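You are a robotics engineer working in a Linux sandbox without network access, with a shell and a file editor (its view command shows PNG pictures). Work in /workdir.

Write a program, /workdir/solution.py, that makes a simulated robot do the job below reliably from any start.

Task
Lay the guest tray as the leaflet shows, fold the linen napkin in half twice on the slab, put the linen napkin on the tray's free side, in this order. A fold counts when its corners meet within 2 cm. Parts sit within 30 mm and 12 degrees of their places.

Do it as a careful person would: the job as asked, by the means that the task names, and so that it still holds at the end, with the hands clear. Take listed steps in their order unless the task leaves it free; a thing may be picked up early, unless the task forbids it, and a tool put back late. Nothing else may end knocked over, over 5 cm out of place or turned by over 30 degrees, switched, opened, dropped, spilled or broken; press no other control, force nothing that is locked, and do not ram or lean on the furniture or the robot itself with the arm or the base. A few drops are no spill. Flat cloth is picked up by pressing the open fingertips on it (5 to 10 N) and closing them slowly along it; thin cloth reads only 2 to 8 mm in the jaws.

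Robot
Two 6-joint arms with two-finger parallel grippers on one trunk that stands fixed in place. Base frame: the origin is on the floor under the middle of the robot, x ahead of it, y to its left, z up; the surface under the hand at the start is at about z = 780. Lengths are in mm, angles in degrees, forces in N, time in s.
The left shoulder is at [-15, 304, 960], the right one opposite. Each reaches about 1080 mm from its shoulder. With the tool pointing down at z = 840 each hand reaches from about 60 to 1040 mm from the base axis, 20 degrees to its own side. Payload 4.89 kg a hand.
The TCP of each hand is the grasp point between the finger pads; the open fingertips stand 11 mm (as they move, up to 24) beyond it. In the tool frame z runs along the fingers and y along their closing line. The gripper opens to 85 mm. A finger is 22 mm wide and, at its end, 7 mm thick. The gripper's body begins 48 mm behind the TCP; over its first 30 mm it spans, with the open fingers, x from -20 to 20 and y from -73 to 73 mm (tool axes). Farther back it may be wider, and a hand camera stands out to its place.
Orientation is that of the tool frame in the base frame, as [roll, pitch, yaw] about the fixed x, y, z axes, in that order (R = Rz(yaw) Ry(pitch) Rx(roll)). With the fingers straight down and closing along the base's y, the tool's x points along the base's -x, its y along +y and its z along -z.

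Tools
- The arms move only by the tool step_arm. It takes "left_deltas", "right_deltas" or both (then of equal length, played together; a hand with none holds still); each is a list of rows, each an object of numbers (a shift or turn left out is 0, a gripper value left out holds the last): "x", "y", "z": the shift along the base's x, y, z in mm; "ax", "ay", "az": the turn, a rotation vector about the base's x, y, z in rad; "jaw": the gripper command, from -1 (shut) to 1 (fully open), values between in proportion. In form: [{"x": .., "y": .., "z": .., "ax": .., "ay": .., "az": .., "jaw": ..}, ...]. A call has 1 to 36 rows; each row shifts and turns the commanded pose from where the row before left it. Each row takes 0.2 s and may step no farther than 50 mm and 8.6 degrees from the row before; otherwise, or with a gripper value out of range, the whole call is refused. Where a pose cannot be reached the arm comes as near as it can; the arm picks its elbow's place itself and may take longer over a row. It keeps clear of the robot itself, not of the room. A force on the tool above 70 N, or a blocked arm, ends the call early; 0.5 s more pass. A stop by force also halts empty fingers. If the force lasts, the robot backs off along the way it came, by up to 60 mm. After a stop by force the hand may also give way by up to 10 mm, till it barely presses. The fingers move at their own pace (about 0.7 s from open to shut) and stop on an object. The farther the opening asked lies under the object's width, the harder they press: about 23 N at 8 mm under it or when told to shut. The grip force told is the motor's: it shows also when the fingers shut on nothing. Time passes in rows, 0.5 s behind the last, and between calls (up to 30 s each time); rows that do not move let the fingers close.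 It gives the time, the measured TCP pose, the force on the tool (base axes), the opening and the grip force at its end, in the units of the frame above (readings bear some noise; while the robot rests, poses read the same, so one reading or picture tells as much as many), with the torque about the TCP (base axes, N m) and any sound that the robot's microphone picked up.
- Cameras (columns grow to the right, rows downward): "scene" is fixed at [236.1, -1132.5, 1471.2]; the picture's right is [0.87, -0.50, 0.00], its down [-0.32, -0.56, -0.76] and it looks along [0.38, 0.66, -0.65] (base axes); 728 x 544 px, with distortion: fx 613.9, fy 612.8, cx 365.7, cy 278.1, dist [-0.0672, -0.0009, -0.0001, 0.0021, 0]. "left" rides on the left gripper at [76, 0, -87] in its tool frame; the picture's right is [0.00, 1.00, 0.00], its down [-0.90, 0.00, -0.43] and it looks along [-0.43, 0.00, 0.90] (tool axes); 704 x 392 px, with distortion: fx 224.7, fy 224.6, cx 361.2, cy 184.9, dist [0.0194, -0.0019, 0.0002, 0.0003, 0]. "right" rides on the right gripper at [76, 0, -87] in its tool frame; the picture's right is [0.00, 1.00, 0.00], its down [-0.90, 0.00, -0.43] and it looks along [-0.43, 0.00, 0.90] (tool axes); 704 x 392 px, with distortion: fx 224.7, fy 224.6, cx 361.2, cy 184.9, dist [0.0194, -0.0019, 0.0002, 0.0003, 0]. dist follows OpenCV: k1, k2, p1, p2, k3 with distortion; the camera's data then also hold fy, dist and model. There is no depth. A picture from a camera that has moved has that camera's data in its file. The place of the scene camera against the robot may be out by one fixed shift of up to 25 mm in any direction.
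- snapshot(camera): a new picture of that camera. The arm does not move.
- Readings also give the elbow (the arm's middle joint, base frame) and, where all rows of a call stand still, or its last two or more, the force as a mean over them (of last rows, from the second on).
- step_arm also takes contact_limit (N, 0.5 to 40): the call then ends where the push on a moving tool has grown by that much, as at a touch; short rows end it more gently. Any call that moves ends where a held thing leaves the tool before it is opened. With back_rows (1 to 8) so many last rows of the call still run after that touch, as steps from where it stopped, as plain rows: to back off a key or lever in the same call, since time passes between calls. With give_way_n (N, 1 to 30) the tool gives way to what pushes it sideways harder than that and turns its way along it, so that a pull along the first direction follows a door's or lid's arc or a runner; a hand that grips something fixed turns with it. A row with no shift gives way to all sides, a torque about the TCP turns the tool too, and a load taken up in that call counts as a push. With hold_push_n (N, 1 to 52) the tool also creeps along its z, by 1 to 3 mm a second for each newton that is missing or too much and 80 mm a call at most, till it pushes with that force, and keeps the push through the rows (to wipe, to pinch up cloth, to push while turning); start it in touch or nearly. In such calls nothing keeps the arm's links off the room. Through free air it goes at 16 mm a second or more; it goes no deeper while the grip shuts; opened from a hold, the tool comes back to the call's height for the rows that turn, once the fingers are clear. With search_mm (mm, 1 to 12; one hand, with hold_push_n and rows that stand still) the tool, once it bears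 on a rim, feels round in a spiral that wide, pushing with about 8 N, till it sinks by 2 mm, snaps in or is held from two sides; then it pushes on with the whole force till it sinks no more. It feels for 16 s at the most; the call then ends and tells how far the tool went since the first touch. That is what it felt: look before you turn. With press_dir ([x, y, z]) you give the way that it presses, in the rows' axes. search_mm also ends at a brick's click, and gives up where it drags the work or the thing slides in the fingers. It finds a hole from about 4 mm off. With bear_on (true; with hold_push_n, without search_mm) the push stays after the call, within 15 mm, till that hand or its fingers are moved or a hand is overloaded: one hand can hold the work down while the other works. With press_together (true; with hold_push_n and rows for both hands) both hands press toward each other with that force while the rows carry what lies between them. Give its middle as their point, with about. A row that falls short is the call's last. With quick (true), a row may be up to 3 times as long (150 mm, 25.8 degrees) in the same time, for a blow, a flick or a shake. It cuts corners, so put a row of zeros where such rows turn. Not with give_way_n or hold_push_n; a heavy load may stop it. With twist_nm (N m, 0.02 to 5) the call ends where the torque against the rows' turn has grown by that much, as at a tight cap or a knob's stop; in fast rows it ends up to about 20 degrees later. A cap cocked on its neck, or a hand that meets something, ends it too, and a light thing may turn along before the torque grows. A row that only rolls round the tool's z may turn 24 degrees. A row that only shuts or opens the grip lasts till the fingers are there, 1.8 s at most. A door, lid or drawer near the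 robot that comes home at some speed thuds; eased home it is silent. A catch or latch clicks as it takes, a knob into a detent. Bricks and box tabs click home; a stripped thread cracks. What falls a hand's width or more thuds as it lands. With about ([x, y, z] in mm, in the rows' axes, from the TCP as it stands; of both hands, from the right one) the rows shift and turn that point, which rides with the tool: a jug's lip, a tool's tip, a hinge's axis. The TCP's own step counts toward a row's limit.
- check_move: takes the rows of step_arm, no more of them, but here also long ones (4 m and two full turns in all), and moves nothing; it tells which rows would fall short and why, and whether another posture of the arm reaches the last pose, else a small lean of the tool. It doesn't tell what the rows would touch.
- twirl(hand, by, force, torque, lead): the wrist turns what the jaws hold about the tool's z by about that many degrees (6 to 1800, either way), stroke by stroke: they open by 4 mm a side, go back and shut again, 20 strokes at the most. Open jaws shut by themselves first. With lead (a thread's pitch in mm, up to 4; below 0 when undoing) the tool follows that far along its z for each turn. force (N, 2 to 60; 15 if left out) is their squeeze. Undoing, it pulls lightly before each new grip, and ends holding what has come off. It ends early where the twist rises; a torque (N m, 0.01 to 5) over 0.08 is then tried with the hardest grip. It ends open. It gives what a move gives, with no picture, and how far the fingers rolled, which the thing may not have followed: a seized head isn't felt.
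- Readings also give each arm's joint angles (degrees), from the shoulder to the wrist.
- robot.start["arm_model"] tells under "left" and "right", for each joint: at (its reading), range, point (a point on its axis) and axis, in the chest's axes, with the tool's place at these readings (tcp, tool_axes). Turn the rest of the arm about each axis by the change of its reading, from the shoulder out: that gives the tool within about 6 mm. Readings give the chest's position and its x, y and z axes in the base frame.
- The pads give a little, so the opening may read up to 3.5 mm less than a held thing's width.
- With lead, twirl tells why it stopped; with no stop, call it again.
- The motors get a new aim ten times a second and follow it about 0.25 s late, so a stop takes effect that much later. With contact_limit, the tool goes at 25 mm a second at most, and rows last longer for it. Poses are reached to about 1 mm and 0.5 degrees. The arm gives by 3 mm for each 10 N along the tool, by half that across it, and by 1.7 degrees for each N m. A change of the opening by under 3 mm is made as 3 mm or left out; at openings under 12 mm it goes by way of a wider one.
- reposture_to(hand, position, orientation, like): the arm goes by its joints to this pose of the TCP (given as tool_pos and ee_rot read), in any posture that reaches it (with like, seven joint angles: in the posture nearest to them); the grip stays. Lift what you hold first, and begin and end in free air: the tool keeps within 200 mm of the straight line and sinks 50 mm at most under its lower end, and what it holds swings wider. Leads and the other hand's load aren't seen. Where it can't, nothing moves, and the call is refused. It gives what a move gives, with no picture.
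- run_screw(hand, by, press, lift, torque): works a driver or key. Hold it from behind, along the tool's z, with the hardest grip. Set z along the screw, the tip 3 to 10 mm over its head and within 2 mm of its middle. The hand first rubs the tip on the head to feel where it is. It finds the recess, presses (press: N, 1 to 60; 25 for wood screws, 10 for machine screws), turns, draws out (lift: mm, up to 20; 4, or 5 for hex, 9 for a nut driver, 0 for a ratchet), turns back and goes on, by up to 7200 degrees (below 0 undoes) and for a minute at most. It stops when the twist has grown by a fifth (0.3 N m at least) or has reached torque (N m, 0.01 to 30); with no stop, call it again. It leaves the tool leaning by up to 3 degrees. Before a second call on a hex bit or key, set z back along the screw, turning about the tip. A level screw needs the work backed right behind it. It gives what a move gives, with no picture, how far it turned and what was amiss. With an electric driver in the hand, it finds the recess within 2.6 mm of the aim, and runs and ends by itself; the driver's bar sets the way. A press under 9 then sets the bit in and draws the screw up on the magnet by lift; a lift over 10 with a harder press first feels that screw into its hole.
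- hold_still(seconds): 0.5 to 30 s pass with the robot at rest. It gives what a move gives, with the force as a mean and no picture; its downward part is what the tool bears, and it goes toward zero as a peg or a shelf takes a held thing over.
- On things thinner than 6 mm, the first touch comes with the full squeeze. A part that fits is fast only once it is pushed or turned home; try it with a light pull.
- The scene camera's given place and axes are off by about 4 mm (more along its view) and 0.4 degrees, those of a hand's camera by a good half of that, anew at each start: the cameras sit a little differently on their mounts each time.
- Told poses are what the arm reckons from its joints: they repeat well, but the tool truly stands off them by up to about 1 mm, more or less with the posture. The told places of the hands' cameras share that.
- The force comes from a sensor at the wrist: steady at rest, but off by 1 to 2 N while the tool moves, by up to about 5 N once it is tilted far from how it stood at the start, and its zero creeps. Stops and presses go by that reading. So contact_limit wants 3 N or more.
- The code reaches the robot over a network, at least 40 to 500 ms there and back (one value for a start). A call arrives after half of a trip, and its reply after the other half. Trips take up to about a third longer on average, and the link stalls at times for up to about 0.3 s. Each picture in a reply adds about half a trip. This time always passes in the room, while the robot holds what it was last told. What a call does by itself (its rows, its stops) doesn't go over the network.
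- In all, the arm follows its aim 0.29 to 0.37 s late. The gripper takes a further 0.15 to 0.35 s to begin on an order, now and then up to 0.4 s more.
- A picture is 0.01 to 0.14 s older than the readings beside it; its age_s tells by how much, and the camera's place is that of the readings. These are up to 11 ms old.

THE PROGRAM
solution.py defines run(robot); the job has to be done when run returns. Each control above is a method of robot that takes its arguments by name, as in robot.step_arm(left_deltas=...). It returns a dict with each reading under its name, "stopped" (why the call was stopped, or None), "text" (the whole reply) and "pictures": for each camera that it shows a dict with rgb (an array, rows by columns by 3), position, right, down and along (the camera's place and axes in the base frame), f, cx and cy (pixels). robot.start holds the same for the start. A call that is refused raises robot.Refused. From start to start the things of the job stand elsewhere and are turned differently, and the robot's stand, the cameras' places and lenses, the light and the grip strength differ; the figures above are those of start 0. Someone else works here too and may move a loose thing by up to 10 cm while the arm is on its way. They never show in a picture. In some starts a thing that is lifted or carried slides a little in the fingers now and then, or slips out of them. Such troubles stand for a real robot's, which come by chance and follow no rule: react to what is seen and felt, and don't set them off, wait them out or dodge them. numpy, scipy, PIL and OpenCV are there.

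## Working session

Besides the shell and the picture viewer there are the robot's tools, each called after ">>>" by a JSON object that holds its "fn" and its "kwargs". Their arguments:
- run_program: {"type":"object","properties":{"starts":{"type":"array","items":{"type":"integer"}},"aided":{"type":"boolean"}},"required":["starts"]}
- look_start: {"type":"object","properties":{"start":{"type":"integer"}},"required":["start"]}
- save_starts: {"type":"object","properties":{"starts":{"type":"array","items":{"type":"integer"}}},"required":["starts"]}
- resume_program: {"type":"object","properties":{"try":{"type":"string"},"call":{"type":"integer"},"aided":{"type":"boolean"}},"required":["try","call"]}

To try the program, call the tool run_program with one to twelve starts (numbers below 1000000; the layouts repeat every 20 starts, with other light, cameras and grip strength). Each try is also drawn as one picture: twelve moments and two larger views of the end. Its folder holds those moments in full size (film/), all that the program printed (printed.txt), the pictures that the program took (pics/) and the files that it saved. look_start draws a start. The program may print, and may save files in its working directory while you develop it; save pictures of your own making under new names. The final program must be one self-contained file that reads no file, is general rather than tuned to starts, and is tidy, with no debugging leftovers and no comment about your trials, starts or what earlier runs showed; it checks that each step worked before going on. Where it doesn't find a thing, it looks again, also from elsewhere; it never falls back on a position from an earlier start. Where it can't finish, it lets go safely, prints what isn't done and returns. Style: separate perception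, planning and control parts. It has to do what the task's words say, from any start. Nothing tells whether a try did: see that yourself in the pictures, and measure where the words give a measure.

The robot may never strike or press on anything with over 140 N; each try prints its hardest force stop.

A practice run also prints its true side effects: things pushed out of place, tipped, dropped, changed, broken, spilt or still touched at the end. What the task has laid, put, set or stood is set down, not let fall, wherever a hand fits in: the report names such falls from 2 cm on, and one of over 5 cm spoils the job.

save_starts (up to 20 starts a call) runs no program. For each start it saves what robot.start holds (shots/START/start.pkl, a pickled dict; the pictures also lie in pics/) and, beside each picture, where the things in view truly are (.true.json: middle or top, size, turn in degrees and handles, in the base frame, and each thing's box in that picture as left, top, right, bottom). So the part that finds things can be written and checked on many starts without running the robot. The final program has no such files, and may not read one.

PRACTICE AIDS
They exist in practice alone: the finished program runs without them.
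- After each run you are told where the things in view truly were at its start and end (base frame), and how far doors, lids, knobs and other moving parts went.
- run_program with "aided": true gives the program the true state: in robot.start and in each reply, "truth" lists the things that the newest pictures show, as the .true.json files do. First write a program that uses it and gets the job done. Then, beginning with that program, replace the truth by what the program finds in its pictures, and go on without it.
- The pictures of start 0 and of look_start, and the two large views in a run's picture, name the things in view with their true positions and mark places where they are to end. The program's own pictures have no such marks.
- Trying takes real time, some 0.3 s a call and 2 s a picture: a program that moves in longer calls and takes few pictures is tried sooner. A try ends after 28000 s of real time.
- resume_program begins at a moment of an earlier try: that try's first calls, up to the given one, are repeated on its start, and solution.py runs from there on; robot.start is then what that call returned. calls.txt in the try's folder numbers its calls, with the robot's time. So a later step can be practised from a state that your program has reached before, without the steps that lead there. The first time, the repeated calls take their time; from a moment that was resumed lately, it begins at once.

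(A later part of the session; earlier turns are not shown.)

```bash
cd /workdir && cat src/h_napkin.py; cat dev/variants.py; cat dev/wrap.py
```

```text
# ---------------------------------------------------------------- the job: the napkin

class Napkin:
    """Spreads, folds and serves the napkin, and looks at it after every move."""

    def __init__(self, arms, table):
        self.arms, self.table = arms, table
        self.seen, self.last = None, None

    @property
    def things(self):
        return self.table.things("napkin")

    @property
    def bench(self):
        return bench_of(self.table.tray)

    def look(self, xy, distance=400, **manner):
        table = self.table
        for _ in range(3):
            foot, ground = (TRAY_FLOOR, table.on_tray) if table.on_tray(xy) else (SLAB, table.is_slab)
            seen = napkin_silhouette(table.look_at(xy, distance, ahead=0.17, **manner), xy, 300, foot, ground)
            if seen and seen.whole:
                break
            if not seen:
                table.overviews.clear()
                table.search("napkin", xy)
            xy, distance = seen.centre if seen else table.known["napkin"].xy, 470
        if not seen:
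            raise Failure("the napkin is not to be seen")
        self.seen, table.known["napkin"] = seen, Thing("napkin", seen.centre)
        return seen

    def measure(self):
        """The napkin's rectangle from two opposite sides, which cancels the camera's offset."""
        (first, half), (second, other_half) = (self.look(self.seen.centre, 380, hand="left", yaw=yaw).rectangle()
                                               for yaw in (90, -90))
        turn = first.turn + wrap(second.turn - first.turn, 90) / 2
        return replace(first, xy=(first.xy + second.xy) / 2, turn=turn), (half + other_half) / 2

    def carry(self, drape, stretch=False):
        """Pinch, lift and lay the cloth. Returns the hands that laid it and still hold it."""
        arms, hands = self.arms, list(drape.grips)

        def follow(way, **options):
            return arms.move({hand: [poses[hand] for poses in way] for hand in hands}, **options)

        if not arms.travel(drape.hover(SLAB + 70), self.things, BITE):
            return []
        follow([drape.hover(SLAB + 6)], step=20)
        if not arms.pinch(drape.slackening(), drape.bites):
            return []
        more = -drape.slack
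        if not (follow(drape.lifting(more)[:1], step=20) and arms.holding(hands)):
            follow([drape.poses(drape.middle, SLAB + 12, 0, more)], step=20)
            return []
        if follow(drape.lifting(more)[1:], step=30) and arms.holding(hands) and stretch:
            follow(drape.lifting(345 - drape.span)[-1:], step=1.6, contact_limit=3.5)
            more = length(fingertips(arms.pose(hands[0])) - fingertips(arms.pose(hands[1]))) - drape.span - 8
            follow(drape.lifting(more)[-1:])
        for _ in hands:
            if not any(arms.holding([hand]) for hand in hands) or follow(drape.laying(more), step=22):
                break
        return [hand for hand in hands if arms.holding([hand])]

    def set_tips_down(self, hands, centre):
        """Set held tips down moving inward, and stroke them out, so that they are not tucked under."""
        paths, shifts = {}, {}
        for hand in hands:
            p = self.arms.pose(hand)
            tip, closing = fingertips(p), towards(p[3] + 90)
            out = closing * np.clip(1.5 * (closing @ towards(bearing(tip - centre))), -1, 1)
            lean = towards(p[3]) * (towards(p[3]) @ p[4:])
            paths[hand] = [tip_pose(tip - back * out, SLAB + z, p[3], lean) for back, z in ((0, 18), (14, 5))]
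            shifts[hand] = 39 * out
        self.arms.move(paths, step=6)
        self.arms.smooth(shifts, 0, 50)

    def let_go(self, drape, laid):
        self.arms.withdraw(drape.grips, 35)
        self.last = drape if laid else self.last
        self.look(drape.laid_centre if laid else self.seen.centre)

    def lay_out(self, drape):
        holding = self.carry(drape, stretch=len(drape.grips) == 2)
        if holding:
            self.set_tips_down(holding, drape.laid_centre)
        else:
            self.arms.grip(drape.grips, 30)
        self.let_go(drape, bool(holding))

    def blunt_corners(self, limit):
        """The corners that the cloth does not fill, each with its gap."""
        corners = corners_of(*self.seen.rectangle())
        return [(corner, gap) for corner, gap in zip(corners, self.seen.gaps(corners)) if gap > limit]

    def stroke(self, corner, inset, opening):
        inward = bearing(self.seen.centre - corner)
        for hand, above in plan_stroke(corner + inset * towards(inward), inward, self.things).items():
            self.arms.travel({hand: above}, self.things, opening)
            self.arms.move({hand: [raised(above, -62)]}, step=20)
            self.arms.smooth({hand: max(inset - 42, 10) * towards(inward + 180)}, opening, 70, 6)
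            self.arms.withdraw([hand], 30)

    def iron(self):
        """Stroke curled corners out; True if all of them then show."""
        for inset, opening, limit in ((52, 0, 7), (40, 26, 9), (35, 0, 9)):
            corners = self.blunt_corners(limit)
            for corner, gap in corners:
                self.stroke(corner, max(inset, 2 * gap + 10), opening)
            if corners:
                self.look(self.seen.centre)
            if not self.lies_open() or self.blunt_corners(22) and opening:
                return False
        return not self.blunt_corners(12)

    def lies_open(self):
        return self.seen.area > 0.86 * NAPKIN ** 2 and self.seen.rectangle()[1][1] > NAPKIN / 2 - 12

    def tips_toward(self, direction):
        return sorted(self.seen.tips(), key=lambda tip: tip.angle / 3 - tip.xy @ towards(direction))

    def spread(self):
        """Hang the napkin by tips until it lies open: what trails behind a drape is a true corner."""
        spreads, self.last = 0, None
        for _ in range(16):
            on_bench = self.last and length(self.seen.centre - self.bench) < 200
            if on_bench and self.lies_open() and self.iron():
                return
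            drape = plan_turning_over(self.seen, self.bench, self.things) if self.lies_open() else None
            tips = self.tips_toward(self.last.heading + 180 if on_bench else 90)
            if not drape and on_bench and (spreads < 4 or self.seen.area > 0.7 * NAPKIN ** 2):
                drape = plan_spread(self.seen, tips[0], self.bench, self.things)
            spreads = spreads + 1 if drape else 0
            self.lay_out(drape or plan_hang(tips, self.bench, self.things))
        raise Failure("the napkin does not lie open")

    def has_shape(self, sides, spare, gap):
        """Whether the napkin was last seen as a full rectangle with these sides."""
        excess = 2 * self.seen.rectangle()[1] - sides
        return -16 < excess.min() and excess.max() < spare and not self.blunt_corners(gap)

    def fold_once(self):
        drape = plan_first_fold(*self.measure(), self.last.heading + 180, self.bench, self.things)
        if not drape:
            return False
        holding = self.carry(drape)
        self.arms.grip(HANDS, 30)
        self.let_go(drape, bool(holding))
        return len(holding) == 2 and self.has_shape((NAPKIN, NAPKIN / 2), 12, 14)

    def fold_again(self):
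        """Fold the strip, and leave the right hand open round the middle of its fin."""
        arms = self.arms
        self.table.check_tray()
        drape = plan_second_fold(*self.measure(), self.table.tray, self.things)
        if not drape:
            return False
        holding = self.carry(drape)
        if len(holding) == 2:
            beside, upright = plan_handover(drape)
            arms.grip(["right"], 20)
            arms.move({"right": [beside]}, step=8)
            arms.grip(["left"], 20)
            arms.withdraw(["left"], 50)
            arms.travel({"left": viewpoint("left", drape.laid_centre + (0, 40), 300)}, self.things, rest=False)
            arms.move({"right": [upright]}, step=8)
            self.last = drape
            self.seen = napkin_silhouette(arms.look("left"), drape.laid_centre, 150, SLAB, self.table.is_slab)
            return True
        arms.grip(HANDS, 30)
        self.let_go(drape, bool(holding))
        return False

    def serve(self):
        arms, table = self.arms, self.table
        arms.travel({"left": resting_pose("left")}, self.things, rest=False)
        arms.grip(["right"], 0)
        held = arms.holding(["right"]) and arms.move({"right": plan_tow(self.last.end, table.tray)}, step=16)
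        last = fingertips(arms.pose("right"))
        arms.grip(["right"], 20)
        arms.withdraw(["right"], 50)
        table.check_tray()
        self.look(last - 30 * towards(self.last.heading), 260)
        return held


def run(robot):
    arms = Arms(robot)
    table = Table(arms)
    try:
        table.survey()
        for name in LEAFLET:
            lay_part(arms, table, name)
        napkin = Napkin(arms, table)
        napkin.look(table.known["napkin"].xy, 360)
        for _ in range(4):
            napkin.spread()
            if napkin.fold_once() and napkin.fold_again() and napkin.serve():
                break
        else:
            raise Failure("the napkin is not on the tray")
    except (Failure, robot.Refused) as trouble:
        print(f"Not finished: {trouble}")
    arms.travel({}, table.things())
VARIANTS = [dict(BITES=3, SHUT=1), dict(BITES=3, SHUT=0)]
RESUME, SNAP, AT, CAP = None, False, (596., 113.), 430
FAST = True


def _survey(s):
    T = s.arms.readings['truth']; cups = []
    for t in T:
        k = {v: k for k, v in _NAME.items()}.get(t['name']) or ('napkin' if 'napkin' in t['name'] else None)
        if not k or k == 'leaflet': continue
        c, y = np.array(t['centre'][:2]), t.get('yaw', 0)
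        if k == 'cup': cups.append(Thing(k, c - 13.5 * towards(y), y))
        else: s.known[k] = Thing(k, c, y - 90 * (k == 'creamer') - 180 * (k == 'tray' and y > 0))
    s.known['cup 1'], s.known['cup 2'] = sorted(cups, key=lambda c: -c.xy[1])
    s.known['surroundings'] = replace(s.tray, kind='surroundings')
    s.find_leaflet()
    for h in HANDS: s.known['saucer'] = s.calibrate(h, s.known['saucer'])
    for k in ('cup 2', 'creamer', 'tea cake', 'rice cake'): LEAFLET.pop(k)
if FAST: Table.survey = _survey


def _resume(robot):
    arms = Arms(robot); table = Table(arms)
    tray = Thing('tray', np.array([437., -347.]), -90)
    table.known = {'tray': tray, 'surroundings': replace(tray, kind='surroundings', xy=tray.xy + (0, 40)), 'leaflet': Thing('leaflet', np.array([778., -259.]), -95)}
    for n, (uv, t) in dict(LEAFLET).items(): table.known[n] = Thing(n.rstrip(' 12'), tray.point(*uv), -90 + t, 783)
    arms.camera_offsets = {'left': np.array([-1.3, -1.9, 0]), 'right': np.array([3, 1.9, 0])}
    napkin = Napkin(arms, table); napkin.last = Drape({}, 0, None, 180, 0, 0)
    globals()[RESUME](napkin, *([] if napkin.look(np.array(AT)) else []))


# ================= development wrapper (never in the final file)
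import pickle, os, time, traceback
np.set_printoptions(precision=1, suppress=True, linewidth=250)
_log = open('log.txt', 'w', buffering=1); _S = {'n': 0, 'truth': [], 'clock': 0, 'tag': '', 'ev': []}
def L(*a): print(f"[{_S['clock']:.0f}]", *a, file=_log)
def _nap():
    n = [t for t in _S['truth'] if t['name'] == 'linen napkin']
    return np.array(n[0]['own_corners']).round().astype(int).tolist() if n else None
class _Robot:
    def __init__(s, r): s.r = r; s.start = r.start; s.Refused = r.Refused; s.last = r.start
    def _seen(s, r):
        _S['clock'] = r.get('clock', _S['clock']); _S['truth'] = r.get('truth') or _S['truth']; return r
    def step_arm(s, **k):
        r = s._seen(s.r.step_arm(**k)); s.last = r
        hs = [h for h in HANDS if h + '_deltas' in k]
        _S['ev'].append((_S['clock'], _S['tag'], {h: (r[h + '_tool_pos'], r[h + '_ee_rot'], r[h + '_width']) for h in hs}, _nap()))
        if 'hold_push_n' in k: L('      push', len(k[hs[0] + '_deltas']), [(r[h + '_width'], round(r[h + '_ft_force'][2], 1)) for h in hs])
        if r['stopped'] and 'as was asked' not in r['stopped']: L('STOPPED', r['stopped'][:150])
        for l in r['text'].split('\n'):
            if 'short by' in l or 'sound' in l.lower() or 'microphone' in l: L('TEXT', l[:200])
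        return r
    def snapshot(s, camera):
        r = s._seen(s.r.snapshot(camera=camera)); _S['n'] += 1
        pickle.dump((r['pictures'][camera], r.get('truth'), {k: v for k, v in s.last.items() if k.startswith(camera)}), open(f"p{_S['n']:03d}_{camera}_{_S['tag'].replace(' ', '_')}.pkl", 'wb'))
        return r
def _hook(owner, name, before=None, after=None, tag=None):
    f = owner[name] if isinstance(owner, dict) else getattr(owner, name)
    def g(*a, **k):
        old = _S['tag']
        if tag: _S['tag'] = tag(*a) if callable(tag) else tag
        if before: before(*a, **k)
        try: r = f(*a, **k)
        finally: _S['tag'] = old
        if after: after(r, *a, **k)
        return r
    owner.__setitem__(name, g) if isinstance(owner, dict) else setattr(owner, name, g)
_NAME = {'tray': 'guest tray', 'cup': 'teacup', 'creamer': 'creamer', 'saucer': 'tea saucer', 'tea cake': 'wrapped tea cake', 'rice cake': 'wrapped rice cake', 'leaflet': 'leaflet'}
def _err(f):
    out = []
    for t in _S['truth']:
        if t['name'] != _NAME.get(f.kind): continue
        c = np.array(t['centre'][:2]); y = t['yaw']
        if f.kind == 'cup': c = c - 13.5 * towards(y)
        if f.kind == 'creamer': y -= 90
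        if f.kind == 'leaflet': c = c - 96 * towards(y + 90)
        out.append((length(c - f.xy), f"err {f.xy - c} {wrap(f.turn - y, 360 if f.kind in ('cup', 'creamer') else 180):.0f} tilt {t.get('tilt')}"))
    return f'{f.xy} {f.turn:.0f} s{f.score:.2f} ' + (min(out)[1] if out else '')
G = globals()
_hook(Table, 'examine', after=lambda r, s, n, g: L('examine', n, r, _err(s.known[n]) if r else g.xy))
_hook(Table, 'confirm_tray', after=lambda r, s: L('tray', r, _err(s.tray)), tag='tray')
_hook(Table, 'find_leaflet', after=lambda r, s: L('leaflet', _err(s.known['leaflet']) if 'leaflet' in s.known else None), tag='leaflet')
_hook(Table, 'search', before=lambda s, n, *a: L('search', n), tag='search')
_hook(G, 'refine', after=lambda r, v, t: L('  pre', _err(r), 'moved', length(r.xy - t.xy).round(1)) if _S['tag'].startswith('carry') else None)
_hook(Table, 'calibrate', after=lambda r, s, h, t: L('calibrated', h, s.arms.camera_offsets[h], _err(r)))
_hook(G, 'plan_carry', after=lambda r, *a: L('  plan', r[0], r[1][0], r[1][-1], len(r[1])))
_hook(G, 'carry_part', before=lambda a, t, n: L('carry', n), tag=lambda a, t, n: 'carry ' + n)
_hook(G, 'lay_part', tag=lambda a, t, n: n, after=lambda r, a, t, n: L('LAID', n, t.tray.local(t.known[n].xy), round(wrap(t.known[n].turn - t.tray.turn))))
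_hook(G, 'transit', after=lambda r, *a: L('  transit room', round(r[1]), {h: p[-1] for h, p in r[0].items()}) if r[1] < 4 else None)
def _moved(r, s, paths, *a, **k):
    e = max(length(s.pose(h)[:3] - p[-1][:3]) for h, p in paths.items())
    if 'contact_limit' in k: L('    guarded', r, [(s.pose(h)[:3] - p[-1][:3]).round(1).tolist() for h, p in paths.items()], [s.opening(h) for h in paths])
    elif e > 3: L('    off', round(e, 1), r, {h: (s.pose(h) - p[-1]).round(1).tolist() for h, p in paths.items()})
_hook(Arms, 'move', after=_moved)
_hook(Arms, 'pinch', after=lambda r, s, hs, *a: L('  pinch', [s.opening(h) for h in hs], _nap()))
_hook(Arms, 'bite', after=lambda r, s, hs, last: L('    bite', [s.opening(h) for h in hs], _nap()))
_hook(Napkin, 'carry', after=lambda r, s, d, **k: L('  laid', r, [s.arms.opening(h) for h in d.grips], _nap(), 'W', _worst()))
def _worst():
    C = np.array(_nap() or [[0, 0, 0]], float); return length(C[:, None] - C).max().round()
def _drape(s, d, *a, **k):
    L('DRAPE', _S['tag'], {h: np.array(g).round().tolist() for h, g in d.grips.items()}, 'tail', round(d.tail), 'end', d.end, 'head', round(d.heading), 'hang', round(d.hang), 'room', np.array(d.merit(s.things)))
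    _S['ev'].append((_S['clock'], 'DRAPE', _S['n'], _S['tag'], d.__dict__.copy()))
_hook(Napkin, 'carry', before=_drape)
_hook(Napkin, 'stroke', before=lambda s, c, n, o: L('  stroke', c, round(n), o))
class _Late(Failure): pass
def _cap(s, d):
    if _S['clock'] > CAP: raise _Late('dev time cap')
_hook(Napkin, 'lay_out', before=_cap)
def _looked(r, s, *a, **k):
    try: b, h = r.rectangle(); x = f'rect {b.xy} {b.turn:.1f} {2 * h} gaps {r.gaps(corners_of(b, h))}'
    except Exception: x = ''
    L('  seen', _S['n'], f'area {r.area / 275 ** 2:.2f}', r.whole, x, _nap())
_hook(Napkin, 'look', after=_looked)
for _n in ('spread', 'iron', 'fold_once', 'fold_again', 'serve'): _hook(Napkin, _n, tag=_n, after=lambda r, s, n=_n: L('DONE', n, r, _nap(), 'W', _worst()))
_run = run
def run(robot):
    start = os.path.basename(os.getcwd())
    for i in range(1000):
        try: os.close(os.open(f'/workdir/tmp/v/{i}', os.O_CREAT | os.O_EXCL)); break
        except (FileExistsError): pass
        except OSError: i = 0; break
    v = VARIANTS[i % len(VARIANTS)]; G.update(v); L('variant', i, {k: str(x).replace(' ', '').replace(',', '_').strip('()') for k, x in v.items()}, start)
    try: (_resume if RESUME else _run)(_Robot(robot))
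    except Exception: L(traceback.format_exc()); print('crash', traceback.format_exc()[-300:])
    pickle.dump(_S['ev'], open('events.pkl', 'wb')); L('END cpu', round(time.process_time()))
```

```bash
cd /workdir && cat src/f_control.py
```

```text
# ---------------------------------------------------------------- control

def jaw(opening):
    return float(np.clip(opening / 42.5 - 1, -1, 1))


def row(shift=(0, 0, 0), turn=(0, 0, 0)):
    return dict(zip(("x", "y", "z", "ax", "ay", "az"), map(float, (*shift, *turn))))


class Arms:
    """Both arms, with their latest readings."""

    def __init__(self, robot):
        self.robot, self.readings = robot, robot.start
        self.camera_offsets = {hand: np.zeros(3) for hand in HANDS}

    def pose(self, hand):
        axes = Rotation.from_euler("xyz", self.readings[f"{hand}_ee_rot"], degrees=True).as_matrix()
        lean = np.degrees(np.arccos(np.clip(-axes[2, 2], -1, 1))) * towards(bearing(axes[:, 2]))
        yaw = -bearing(tool_axes(pose((0, 0), 0, 0, lean)).T @ axes[:, 0])
        joints = self.readings[f"{hand}_joint angles"]
        wound = SIDES[hand] * (joints[6] - joints[0])
        return np.r_[self.readings[f"{hand}_tool_pos"], wound + wrap(yaw - wound), lean]

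    def poses(self):
        return {hand: self.pose(hand) for hand in HANDS}

    def opening(self, hand):
        return self.readings[f"{hand}_width"]

    def look(self, hand):
        picture = self.robot.snapshot(camera=hand)["pictures"][hand]
        return View(picture, self.pose(hand), self.opening(hand), self.camera_offsets[hand])

    def send(self, rows, **options):
        """Play the hands' rows; False if something stopped them."""
        for first in range(0, len(next(iter(rows.values()))), 36):
            self.readings = self.robot.step_arm(**{f"{hand}_deltas": rows[hand][first:first + 36] for hand in rows},
                                                **options)
            if self.readings["stopped"]:
                return False
        return True

    def move(self, paths, step=40, opening=None, **options):
        """Take the hands through their poses together; False if they did not get to the last."""
        cut = in_steps([[self.pose(hand), *path] for hand, path in paths.items()], step, 8)
        rows = {hand: [row(b[:3] - a[:3], Rotation.from_matrix(tool_axes(b) @ tool_axes(a).T).as_rotvec())
                       for a, b in zip(poses, poses[1:])] for hand, poses in zip(paths, cut)}
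        for hand in paths if opening is not None else ():
            rows[hand][0]["jaw"] = jaw(opening)
        return self.send(rows, **options) and all(
            length(self.pose(hand)[:3] - path[-1][:3]) < 8 for hand, path in paths.items())

    def grip(self, hands, opening):
        self.send({hand: [{"jaw": jaw(opening)}] for hand in hands})

    def withdraw(self, hands, distance=0.0):
        """Draw the fingers back along themselves, then up to the travelling level."""
        backs = {hand: drawn_back(self.pose(hand), distance) for hand in hands}
        self.move({hand: [p, at_level(p, max(p[2], TRAVEL_LEVEL))] for hand, p in backs.items()}, step=25)

    def travel(self, goals, things, opening=85, rest=True):
        """Bring empty hands to their poses; a hand that has none goes to rest, or else stays."""
        resting = {hand: resting_pose(hand) for hand in HANDS if rest and hand not in goals}
        paths, room = transit(self.poses(), goals | resting, things, opening)
        if room < 4 and resting and goals:
            self.move(transit(self.poses(), resting, things, opening)[0])
            paths, room = transit(self.poses(), goals, things, opening)
        return self.move(paths, opening=opening)

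    def press(self, rows, force=8):
        """Come down on cloth, and play the hands' rows while pressing on it."""
        for part in ({hand: [row()] * 5 for hand in rows}, rows):
            self.send(part, hold_push_n=force, press_dir=[0, 0, -1])

    def bite(self, shifts, last):
        """Press the open fingertips on cloth, shift them and close them along it, which raises a ridge."""
        closing = [{"jaw": jaw(opening)} for opening in np.linspace(BITE - 4, 12, 6)]
        closing += [{"jaw": jaw(0)}] if last and SHUT else [row()] * 2
        self.press({hand: [row(at_height(shift / 3, 0.0))] * 3 + closing for hand, shift in shifts.items()})
        self.send({hand: [row((3 if last else 5) * UP), row(), row()] for hand in shifts})
        self.grip(shifts, 0 if last else BITE + 2)

    def pinch(self, shifts, bites):
        """Gather a ridge bite by bite, and once more for a hand that hardly has any; True if all hold it."""
        for bite in range(bites):
            self.bite(shifts, bite == bites - 1)
        weak = {hand: np.zeros(2) for hand in shifts if self.opening(hand) < 1.3}
        if weak:
            self.send({hand: [row(2 * UP), {"jaw": jaw(BITE)}] for hand in weak})
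            self.bite(weak, True)
        return self.holding(shifts)

    def holding(self, hands):
        return all(0.6 < self.opening(hand) < 16 for hand in hands)

    def smooth(self, shifts, first, last, force=8):
        """Press the fingertips on cloth and open them along it, while the hands shift."""
        openings = np.linspace(first + 14, last, int((last - first) / 6))
        self.press({hand: [dict(row(at_height(shift / len(openings), 0.0)), jaw=jaw(opening)) for opening in openings]
                    + [row()] * 3 for hand, shift in shifts.items()}, force)
```

```bash
cd /workdir && cat dev/st.py; python dev/st.py 059; cat src/c_cloth_view.py
```

```text
# python dev/st.py batch : corner errors per stage in the napkin's own frame
import sys,glob,re,numpy as np,ast
np.set_printoptions(linewidth=250,suppress=True)
for d in sorted(glob.glob(f'/workdir/runs/{sys.argv[1]}_start*'),key=lambda d:int(d.split('start')[1])):
    if len(sys.argv)>2 and d.split('start')[1] not in sys.argv[2:]: continue
    T=open(d+'/log.txt').read().split('\n'); print(d[-7:],T[0][12:70],'spreads',sum('DRAPE spread' in l for l in T),'strokes',sum('  stroke' in l for l in T))
    head=0; tag=''
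    for l in T:
        if 'DRAPE' in l: head=float(re.search(r'head (\S+)',l)[1]); tag=l.split()[2]; span=re.search(r'\{.*\}',l)[0]
        m=re.search(r'\[\[.*\]\]',l)
        if not m or 'DRAPE' in l: continue
        if not (('DONE' in l and 'iron' not in l) or (tag=='fold_again' and (' bite' in l or 'laid' in l))): continue
        C=np.array(ast.literal_eval(m[0]),float); a=np.radians(head); R=np.array([[np.cos(a),np.sin(a),0],[-np.sin(a),np.cos(a),0],[0,0,1]])
        D=np.linalg.norm(C[:,None]-C,axis=-1)
        if 'spread' in l: print('   ',l[:m.start()],'sides',[round(D[i,(i+1)%4]) for i in range(4)],'z',C[:,2]-780); continue
        if 'fold_once' in l:
            P=sorted([(D[i,j],i,j) for i in range(4) for j in range(i)])[:2]; prev=C
            print('   ',l[:m.start()],'head',head,[(j,i,((C[i]-C[j])@R.T).round().astype(int).tolist()) for _,i,j in P]); continue
        if ' bite' in l:
            ax=C[np.argmax(D[0])]-C[0]; ax/=np.linalg.norm(ax); print('       ',l[:m.start()].split('bite')[1],((C-prev)@ax).round()); continue
        print('   ',l[:m.start()],((C-C.mean(0))@R.T).round().astype(int).tolist(),'W',D.max().round())
start72 1 {'BITES': '3', 'SHUT': '0'} 059_start72 spreads 4 strokes 0
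    [269] DONE spread None  sides [261, 268, 262, 270] z [4. 3. 1. 1.]
    [316] DONE fold_once True  head 22.0 [(2, 3, [7, -2, 0]), (0, 1, [2, -2, -8])]
         [42.4, 42.1]  [ 15.  14. -11. -10.]
         [42.4, 42.4]  [ 20.  20. -23. -22.]
         [3.1, 3.6]  [ 38.  39. -41. -43.]
    [373]   laid ['right', 'left'] [3.1, 3.6]  [[8, -8, -3], [-1, 0, -1], [-4, -1, 0], [-4, 10, 3]] W 22.0
    [386] DONE fold_again True  [[9, -8, -2], [0, -1, 0], [-4, -1, 1], [-5, 10, 2]] W 23.0
    [402] DONE serve True  [[5, -7, -3], [1, -1, -1], [-2, -1, 1], [-3, 9, 2]] W 19.0
start73 4 {'BITES': '3', 'SHUT': '1'} 059_start73 spreads 2 strokes 1
    [201] DONE spread None  sides [273, 268, 247, 275] z [4. 3. 1. 1.]
    [251] DONE fold_once True  head 202.0 [(0, 1, [1, -4, 5]), (2, 3, [-7, 2, -2])]
         [42.4, 42.4]  [11. 10. -5. -7.]
         [42.0, 41.6]  [ 21.  22. -16. -18.]
         [4.8, 8.8]  [ 33.  37. -31. -32.]
    [316]   laid ['right', 'left'] [2.8, 8.4]  [[-5, -2, -2], [14, 6, -2], [-6, -5, 4], [-4, 2, 0]] W 23.0
    [330] DONE fold_again True  [[-5, -2, -1], [15, 6, -1], [-5, -5, 3], [-4, 2, 0]] W 23.0
    [348] DONE serve True  [[-4, -2, -2], [9, 6, -2], [-2, -5, 4], [-3, 2, 0]] W 16.0
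start74 7 {'BITES': '3', 'SHUT': '0'} 059_start74 spreads 2 strokes 2
    [221] DONE spread None  sides [271, 272, 264, 271] z [2. 3. 2. 3.]
    [270] DONE fold_once True  head 202.0 [(2, 3, [-3, 2, -2]), (0, 1, [2, -5, 4])]
         [41.9, 42.2]  [ 14.  15. -15. -15.]
         [41.6, 41.6]  [ 29.  29. -29. -29.]
         [9.9, 10.2]  [ 39.  52. -46. -39.]
    [332]   laid ['right', 'left'] [3.2, 3.5]  [[-2, -2, 1], [16, 0, 0], [4, 10, 0], [-18, -8, 0]] W 34.0
    [347] DONE fold_again True  [[-2, -2, 1], [16, 0, 0], [4, 9, 0], [-17, -7, 0]] W 33.0
    [366] DONE serve True  [[-2, -1, 0], [12, 0, 0], [4, 8, 0], [-14, -6, 0]] W 26.0
start75 10 {'BITES': '3', 'SHUT': '1'} 059_start75 spreads 5 strokes 10
    [509] DONE spread None  sides [264, 267, 271, 262] z [13.  1.  2. 16.]
    [562] DONE fold_once True  head 22.0 [(0, 1, [1, 5, 1]), (2, 3, [16, -13, -9])]
         [42.0, 42.0]  [ 11.  12. -11. -13.]
         [41.6, 42.0]  [ 24.  23. -26. -26.]
         [4.0, 3.6]  [ 42.  45. -43. -43.]
    [624]   laid ['right', 'left'] [3.6, 3.2]  [[-6, -2, -3], [5, 1, -3], [-7, -8, 6], [7, 10, 0]] W 24.0
    [639] DONE fold_again True  [[-6, -2, -3], [5, 2, -3], [-7, -9, 7], [7, 10, 0]] W 25.0
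    [657] DONE serve True  [[-4, -3, 1], [-2, -1, -5], [-3, -6, 9], [10, 10, -4]] W 24.0
start76 0 {'BITES': '3', 'SHUT': '1'} 059_start76 spreads 3 strokes 4
    [310] DONE spread None  sides [272, 262, 251, 262] z [1. 1. 3. 0.]
    [363] DONE fold_once True  head 202.0 [(1, 2, [-4, 3, 1]), (0, 3, [-1, 14, 0])]
         [42.2, 42.2]  [  7.  -3. -10.   7.]
         [41.4, 42.2]  [ 19. -13. -23.  19.]
         [3.7, 3.3]  [ 36. -30. -40.  36.]
    [431]   laid ['right', 'left'] [3.3, 3.3]  [[-12, 0, 0], [-10, -11, 0], [13, 8, 0], [9, 2, 1]] W 30.0
    [445] DONE fold_again True  [[-12, 0, 0], [-9, -11, 0], [12, 8, 0], [8, 2, 1]] W 29.0
    [465] DONE serve True  [[-10, 0, 0], [-7, -11, 0], [8, 8, 0], [9, 3, 1]] W 25.0
start77 3 {'BITES': '3', 'SHUT': '0'} 059_start77 spreads 4 strokes 4
    [385] DONE spread None  sides [268, 268, 270, 269] z [2. 4. 1. 3.]
    [436] DONE fold_once True  head 202.0 [(1, 2, [3, 3, 2]), (0, 3, [9, 5, 2])]
         [42.0, 42.0]  [ 12. -12. -13.  12.]
         [42.4, 42.0]  [ 24. -26. -27.  24.]
         [3.2, 4.0]  [ 41. -42. -46.  41.]
    [498]   laid ['right', 'left'] [2.9, 4.0]  [[-15, -8, -3], [7, 3, 3], [9, 5, -3], [-2, -1, 4]] W 27.0
    [512] DONE fold_again True  [[-14, -8, -3], [7, 3, 3], [10, 5, -3], [-2, -1, 4]] W 27.0
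    [532] DONE serve True  [[-12, -9, -4], [6, 5, 3], [6, 6, -4], [-1, -2, 4]] W 23.0
start78 2 {'BITES': '3', 'SHUT': '1'} 059_start78 spreads 3 strokes 1
    [242] DONE spread None  sides [264, 272, 270, 273] z [5. 2. 1. 1.]
    [290] DONE fold_once True  head 22.0 [(2, 3, [1, 0, 1]), (0, 1, [-1, -1, -6])]
         [42.0, 42.4]  [ 12.   9. -12. -13.]
         [42.0, 42.4]  [ 21.  19. -22. -24.]
         [3.2, 3.6]  [ 39.  39. -43. -44.]
    [350]   laid ['right', 'left'] [3.2, 3.2]  [[6, -1, -2], [0, 5, -1], [-3, -3, 1], [-2, 0, 1]] W 10.0
    [364] DONE fold_again True  [[6, -1, -2], [0, 5, -1], [-4, -3, 1], [-2, 0, 1]] W 10.0
    [382] DONE serve True  [[3, -2, -2], [-2, 4, -1], [-3, -2, 1], [1, 1, 2]] W 8.0
start79 8 {'BITES': '3', 'SHUT': '1'} 059_start79 spreads 3 strokes 3
    [297] DONE spread None  sides [269, 275, 262, 273] z [1. 1. 4. 3.]
    [346] DONE fold_once True  head 22.0 [(1, 2, [-3, 0, 1]), (0, 3, [-4, 4, 1])]
         [41.6, 42.1]  [ 15.  -9. -11.  21.]
         [42.3, 42.3]  [ 24. -16. -17.  27.]
         [10.3, 4.4]  [ 40. -30. -31.  37.]
    [410]   laid ['right', 'left'] [9.9, 3.9]  [[2, 2, -2], [-6, 3, 1], [-6, -3, 3], [11, -2, -2]] W 18.0
    [424] DONE fold_again True  [[2, 2, -2], [-6, 3, 1], [-6, -3, 3], [11, -2, -2]] W 18.0
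    [443] DONE serve True  [[1, 2, -2], [-5, 2, 2], [-2, -3, 4], [6, -1, -2]] W 11.0
start80 9 {'BITES': '3', 'SHUT': '0'} 059_start80 spreads 4 strokes 1
    [282] DONE spread None  sides [273, 266, 273, 270] z [13.  8.  1.  4.]
    [326] DONE fold_once True  head 202.0 [(2, 3, [4, -5, 0]), (0, 1, [-1, -4, 10])]
         [42.0, 42.3]  [ 11.  11.  -9. -11.]
         [42.0, 42.3]  [ 24.  24. -23. -24.]
         [7.6, 8.1]  [ 39.  39. -35. -37.]
    [382]   laid ['right', 'left'] [2.5, 2.8]  [[2, -1, 0], [9, -1, 0], [-4, 2, 0], [-7, -1, 0]] W 16.0
    [397] DONE fold_again True  [[2, -1, 0], [10, 0, 0], [-4, 3, 0], [-7, -1, 0]] W 17.0
    [413] DONE serve True  [[1, -1, 0], [2, -1, -1], [1, 3, 0], [-4, -1, 0]] W 6.0
start81 11 {'BITES': '3', 'SHUT': '0'} 059_start81 spreads 4 strokes 3
    [347] DONE spread None  sides [274, 269, 270, 272] z [1. 1. 5. 1.]
    [400] DONE fold_once True  head 202.0 [(2, 3, [-2, -5, -6]), (0, 1, [-2, 8, -3])]
         [42.1, 42.4]  [ 1.  4. -9. -9.]
         [42.4, 42.1]  [ 13.  16. -22. -20.]
         [8.1, 3.2]  [ 39.  43. -43. -30.]
    [469]   laid ['right', 'left'] [7.3, 3.2]  [[-10, 2, 8], [7, 6, -2], [13, 3, -2], [-9, -10, -2]] W 26.0
    [484] DONE fold_again True  [[-11, 2, 8], [6, 6, -2], [13, 3, -2], [-9, -10, -2]] W 26.0
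    [504] DONE serve True  [[-7, 2, 8], [10, 6, -2], [7, 2, -2], [-10, -11, -2]] W 26.0
start82 5 {'BITES': '3', 'SHUT': '0'} 059_start82 spreads 6 strokes 3
    [468] DONE spread None  sides [270, 268, 270, 270] z [ 1. 10.  1.  1.]
    [524] DONE fold_once True  head 202.0 [(0, 3, [4, 3, 0]), (1, 2, [-3, 6, -13])]
         [42.0, 42.4]  [ 11. -13. -12.   9.]
         [42.4, 41.6]  [ 20. -23. -18.  18.]
         [4.1, 10.4]  [ 33. -34. -28.  33.]
    [593]   laid ['right', 'left'] [3.6, 10.4]  [[-4, 3, 0], [19, 16, -4], [-7, -6, -4], [-8, -12, 8]] W 41.0
    [610] DONE fold_again True  [[-4, 3, -2], [20, 16, -3], [-7, -6, -3], [-9, -12, 7]] W 42.0
    [632] DONE serve True  [[-1, 3, 0], [12, 13, -3], [-6, -5, -3], [-6, -12, 7]] W 32.0
start83 6 {'BITES': '3', 'SHUT': '1'} 059_start83 spreads 2 strokes 1
    [222] DONE spread None  sides [271, 273, 257, 277] z [ 1.  2. 14.  3.]
    [278] DONE fold_once True  head 202.0 [(0, 1, [0, 0, 2]), (2, 3, [-14, -4, -15])]
         [42.4, 42.0]  [ 13.  13. -13. -14.]
         [42.0, 42.4]  [ 26.  26. -27. -27.]
         [3.6, 3.2]  [ 42.  42. -44. -46.]
    [351]   laid ['right', 'left'] [3.6, 2.8]  [[2, 4, -4], [6, 4, -4], [-3, -11, 14], [-4, 2, -4]] W 25.0
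    [367] DONE fold_again True  [[1, 4, -4], [6, 4, -4], [-3, -9, 13], [-4, 2, -4]] W 23.0
    [389] DONE serve True  [[1, 2, -4], [2, 2, -4], [0, -5, 11], [-3, 2, -3]] W 17.0
def top_view(view, middle, half, z, cell=2.0):
    """The view's channels on a level square (rows along x, columns along y), and its points."""
    ticks = np.arange(-half, half + 1, cell)
    xy = middle + grid(ticks, ticks).reshape(len(ticks), len(ticks), 2)
    return view.colours(at_height(xy, z)), xy


@dataclass
class Tip:
    """A pointed place on the napkin's border, with its angle and the direction that halves it."""
    xy: np.ndarray
    angle: float
    inward: float
    index: int


@dataclass
class Silhouette:
    """The napkin from above: its anticlockwise border, its area and its centre."""
    border: np.ndarray
    area: float
    centre: np.ndarray
    whole: bool

    def tips(self, bluntest=140, arm=24):
        before, after = (bearing((np.roll(self.border, shift, 0) - self.border).T) for shift in (arm, -arm))
        angles = (before - after) % 360
        sharpest = np.min([np.roll(angles, shift) for shift in range(-arm, arm + 1)], 0)
        return [Tip(self.border[i], angles[i], after[i] + angles[i] / 2, i)
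                for i in np.flatnonzero((angles == sharpest) & (angles < bluntest))]

    def bulge(self, first, second):
        """How far the border between two tips strays from their chord, the straighter way round."""
        strays = abs((self.border - first.xy) @ towards(bearing(second.xy - first.xy) + 90))
        low, high = sorted((first.index, second.index))
        return min(strays[low:high + 1].max(), np.r_[strays[high:], strays[:low + 1]].max())

    def rectangle(self):
        """The rectangle along the middles of its sides, as a thing with its two half lengths."""
        _, _, turn = cv2.minAreaRect(self.border.astype(np.float32))
        box = Thing("napkin", self.centre, turn)
        for _ in range(3):
            local = box.local(self.border)
            half = abs(local).max(0)
            ends, slopes = np.zeros((2, 2, 2))
            for axis, (k, sign) in product((0, 1), enumerate((-1, 1))):
                side = local[(sign * local[:, axis] > 0) & (abs(local[:, 1 - axis]) < 0.7 * half[1 - axis])]
                slopes[axis, k], ends[axis, k] = np.polyfit(side[:, 1 - axis], side[:, axis], 1)
            lean = np.average(slopes.mean(1) * [-1, 1], weights=half[::-1] ** 2)
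            box = replace(box, xy=box.point(*ends.mean(1)), turn=box.turn + np.degrees(np.arctan(lean)))
        half = np.diff(ends)[:, 0] / 2
        return (box, half) if half[0] > half[1] else (replace(box, turn=box.turn + 90), half[::-1])

    def gaps(self, points):
        """How far each point lies outside of the border."""
        border = self.border.astype(np.float32)
        return np.array([-cv2.pointPolygonTest(border, tuple(map(float, xy)), True) for xy in points])


def grown(mask, size):
    return cv2.dilate(mask.astype(np.uint8), np.ones((size, size))) > 0


def napkin_silhouette(view, middle, half, foot=SLAB, allowed=None):
    """The largest pale green patch round the middle that lies on the red slab or on the tray."""
    colours, xy = top_view(view, middle, half, foot + 2, 1.5)
    seen = colours[..., SEEN] > 0.99
    allowed = seen if allowed is None else seen & allowed(xy)
    red, blue = cv2.GaussianBlur(colours[..., RED], (0, 0), 1.2), colours[..., BLUE]
    green = allowed & (red < 0.04) & (colours[..., BRIGHT] > 4.3) & (red + blue < -0.2) & (blue < -0.08)
    _, labels, stats, _ = cv2.connectedComponentsWithStats(cv2.erode(green.astype(np.uint8), np.ones((5, 5))))
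    cores = [labels == i for i in np.argsort(-stats[:, cv2.CC_STAT_AREA]) if i and stats[i, cv2.CC_STAT_AREA] > 600]
    cores = [core for core in cores
             if foot > SLAB or (red[grown(core, 41) & ~grown(core, 21)] > 0.2).mean() > 0.5]
    if not cores:
        return None
    core = cores[0]
    level = np.median(colours[core, BRIGHT])
    ground = np.median(colours[allowed & grown(core, 61) & ~core, BRIGHT])
    lit = ramp(colours[..., BRIGHT], min(ground, level - 0.8), level)
    cloth = allowed & (red < np.median(red[core]) - 0.02 + 0.25 * lit) & (lit > (0.0 if foot == SLAB else 0.55)) & (blue < -0.06)
    cloth = cv2.morphologyEx(cloth.astype(np.uint8), cv2.MORPH_OPEN, cv2.getStructuringElement(cv2.MORPH_CROSS, (3, 3)))
    cloth = cv2.morphologyEx(cloth, cv2.MORPH_CLOSE, np.ones((5, 5)))
    _, labels = cv2.connectedComponents(cloth)
    patch = (labels == np.bincount(labels[core]).argmax()).astype(np.uint8)
    contour = max(cv2.findContours(patch, cv2.RETR_EXTERNAL, cv2.CHAIN_APPROX_NONE)[0], key=len)[:, 0]
    border = xy[contour[:, 1], contour[:, 0]]
    if cv2.contourArea(border.astype(np.float32), oriented=True) < 0:
        border = border[::-1]
    moments = cv2.moments(border.astype(np.float32))
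    visible = cv2.erode(seen.astype(np.uint8), np.ones((7, 7)), borderValue=0)
    return Silhouette(border, moments["m00"], np.array([moments["m10"], moments["m01"]]) / moments["m00"],
                      bool(visible[contour[:, 1], contour[:, 0]].all()))
```

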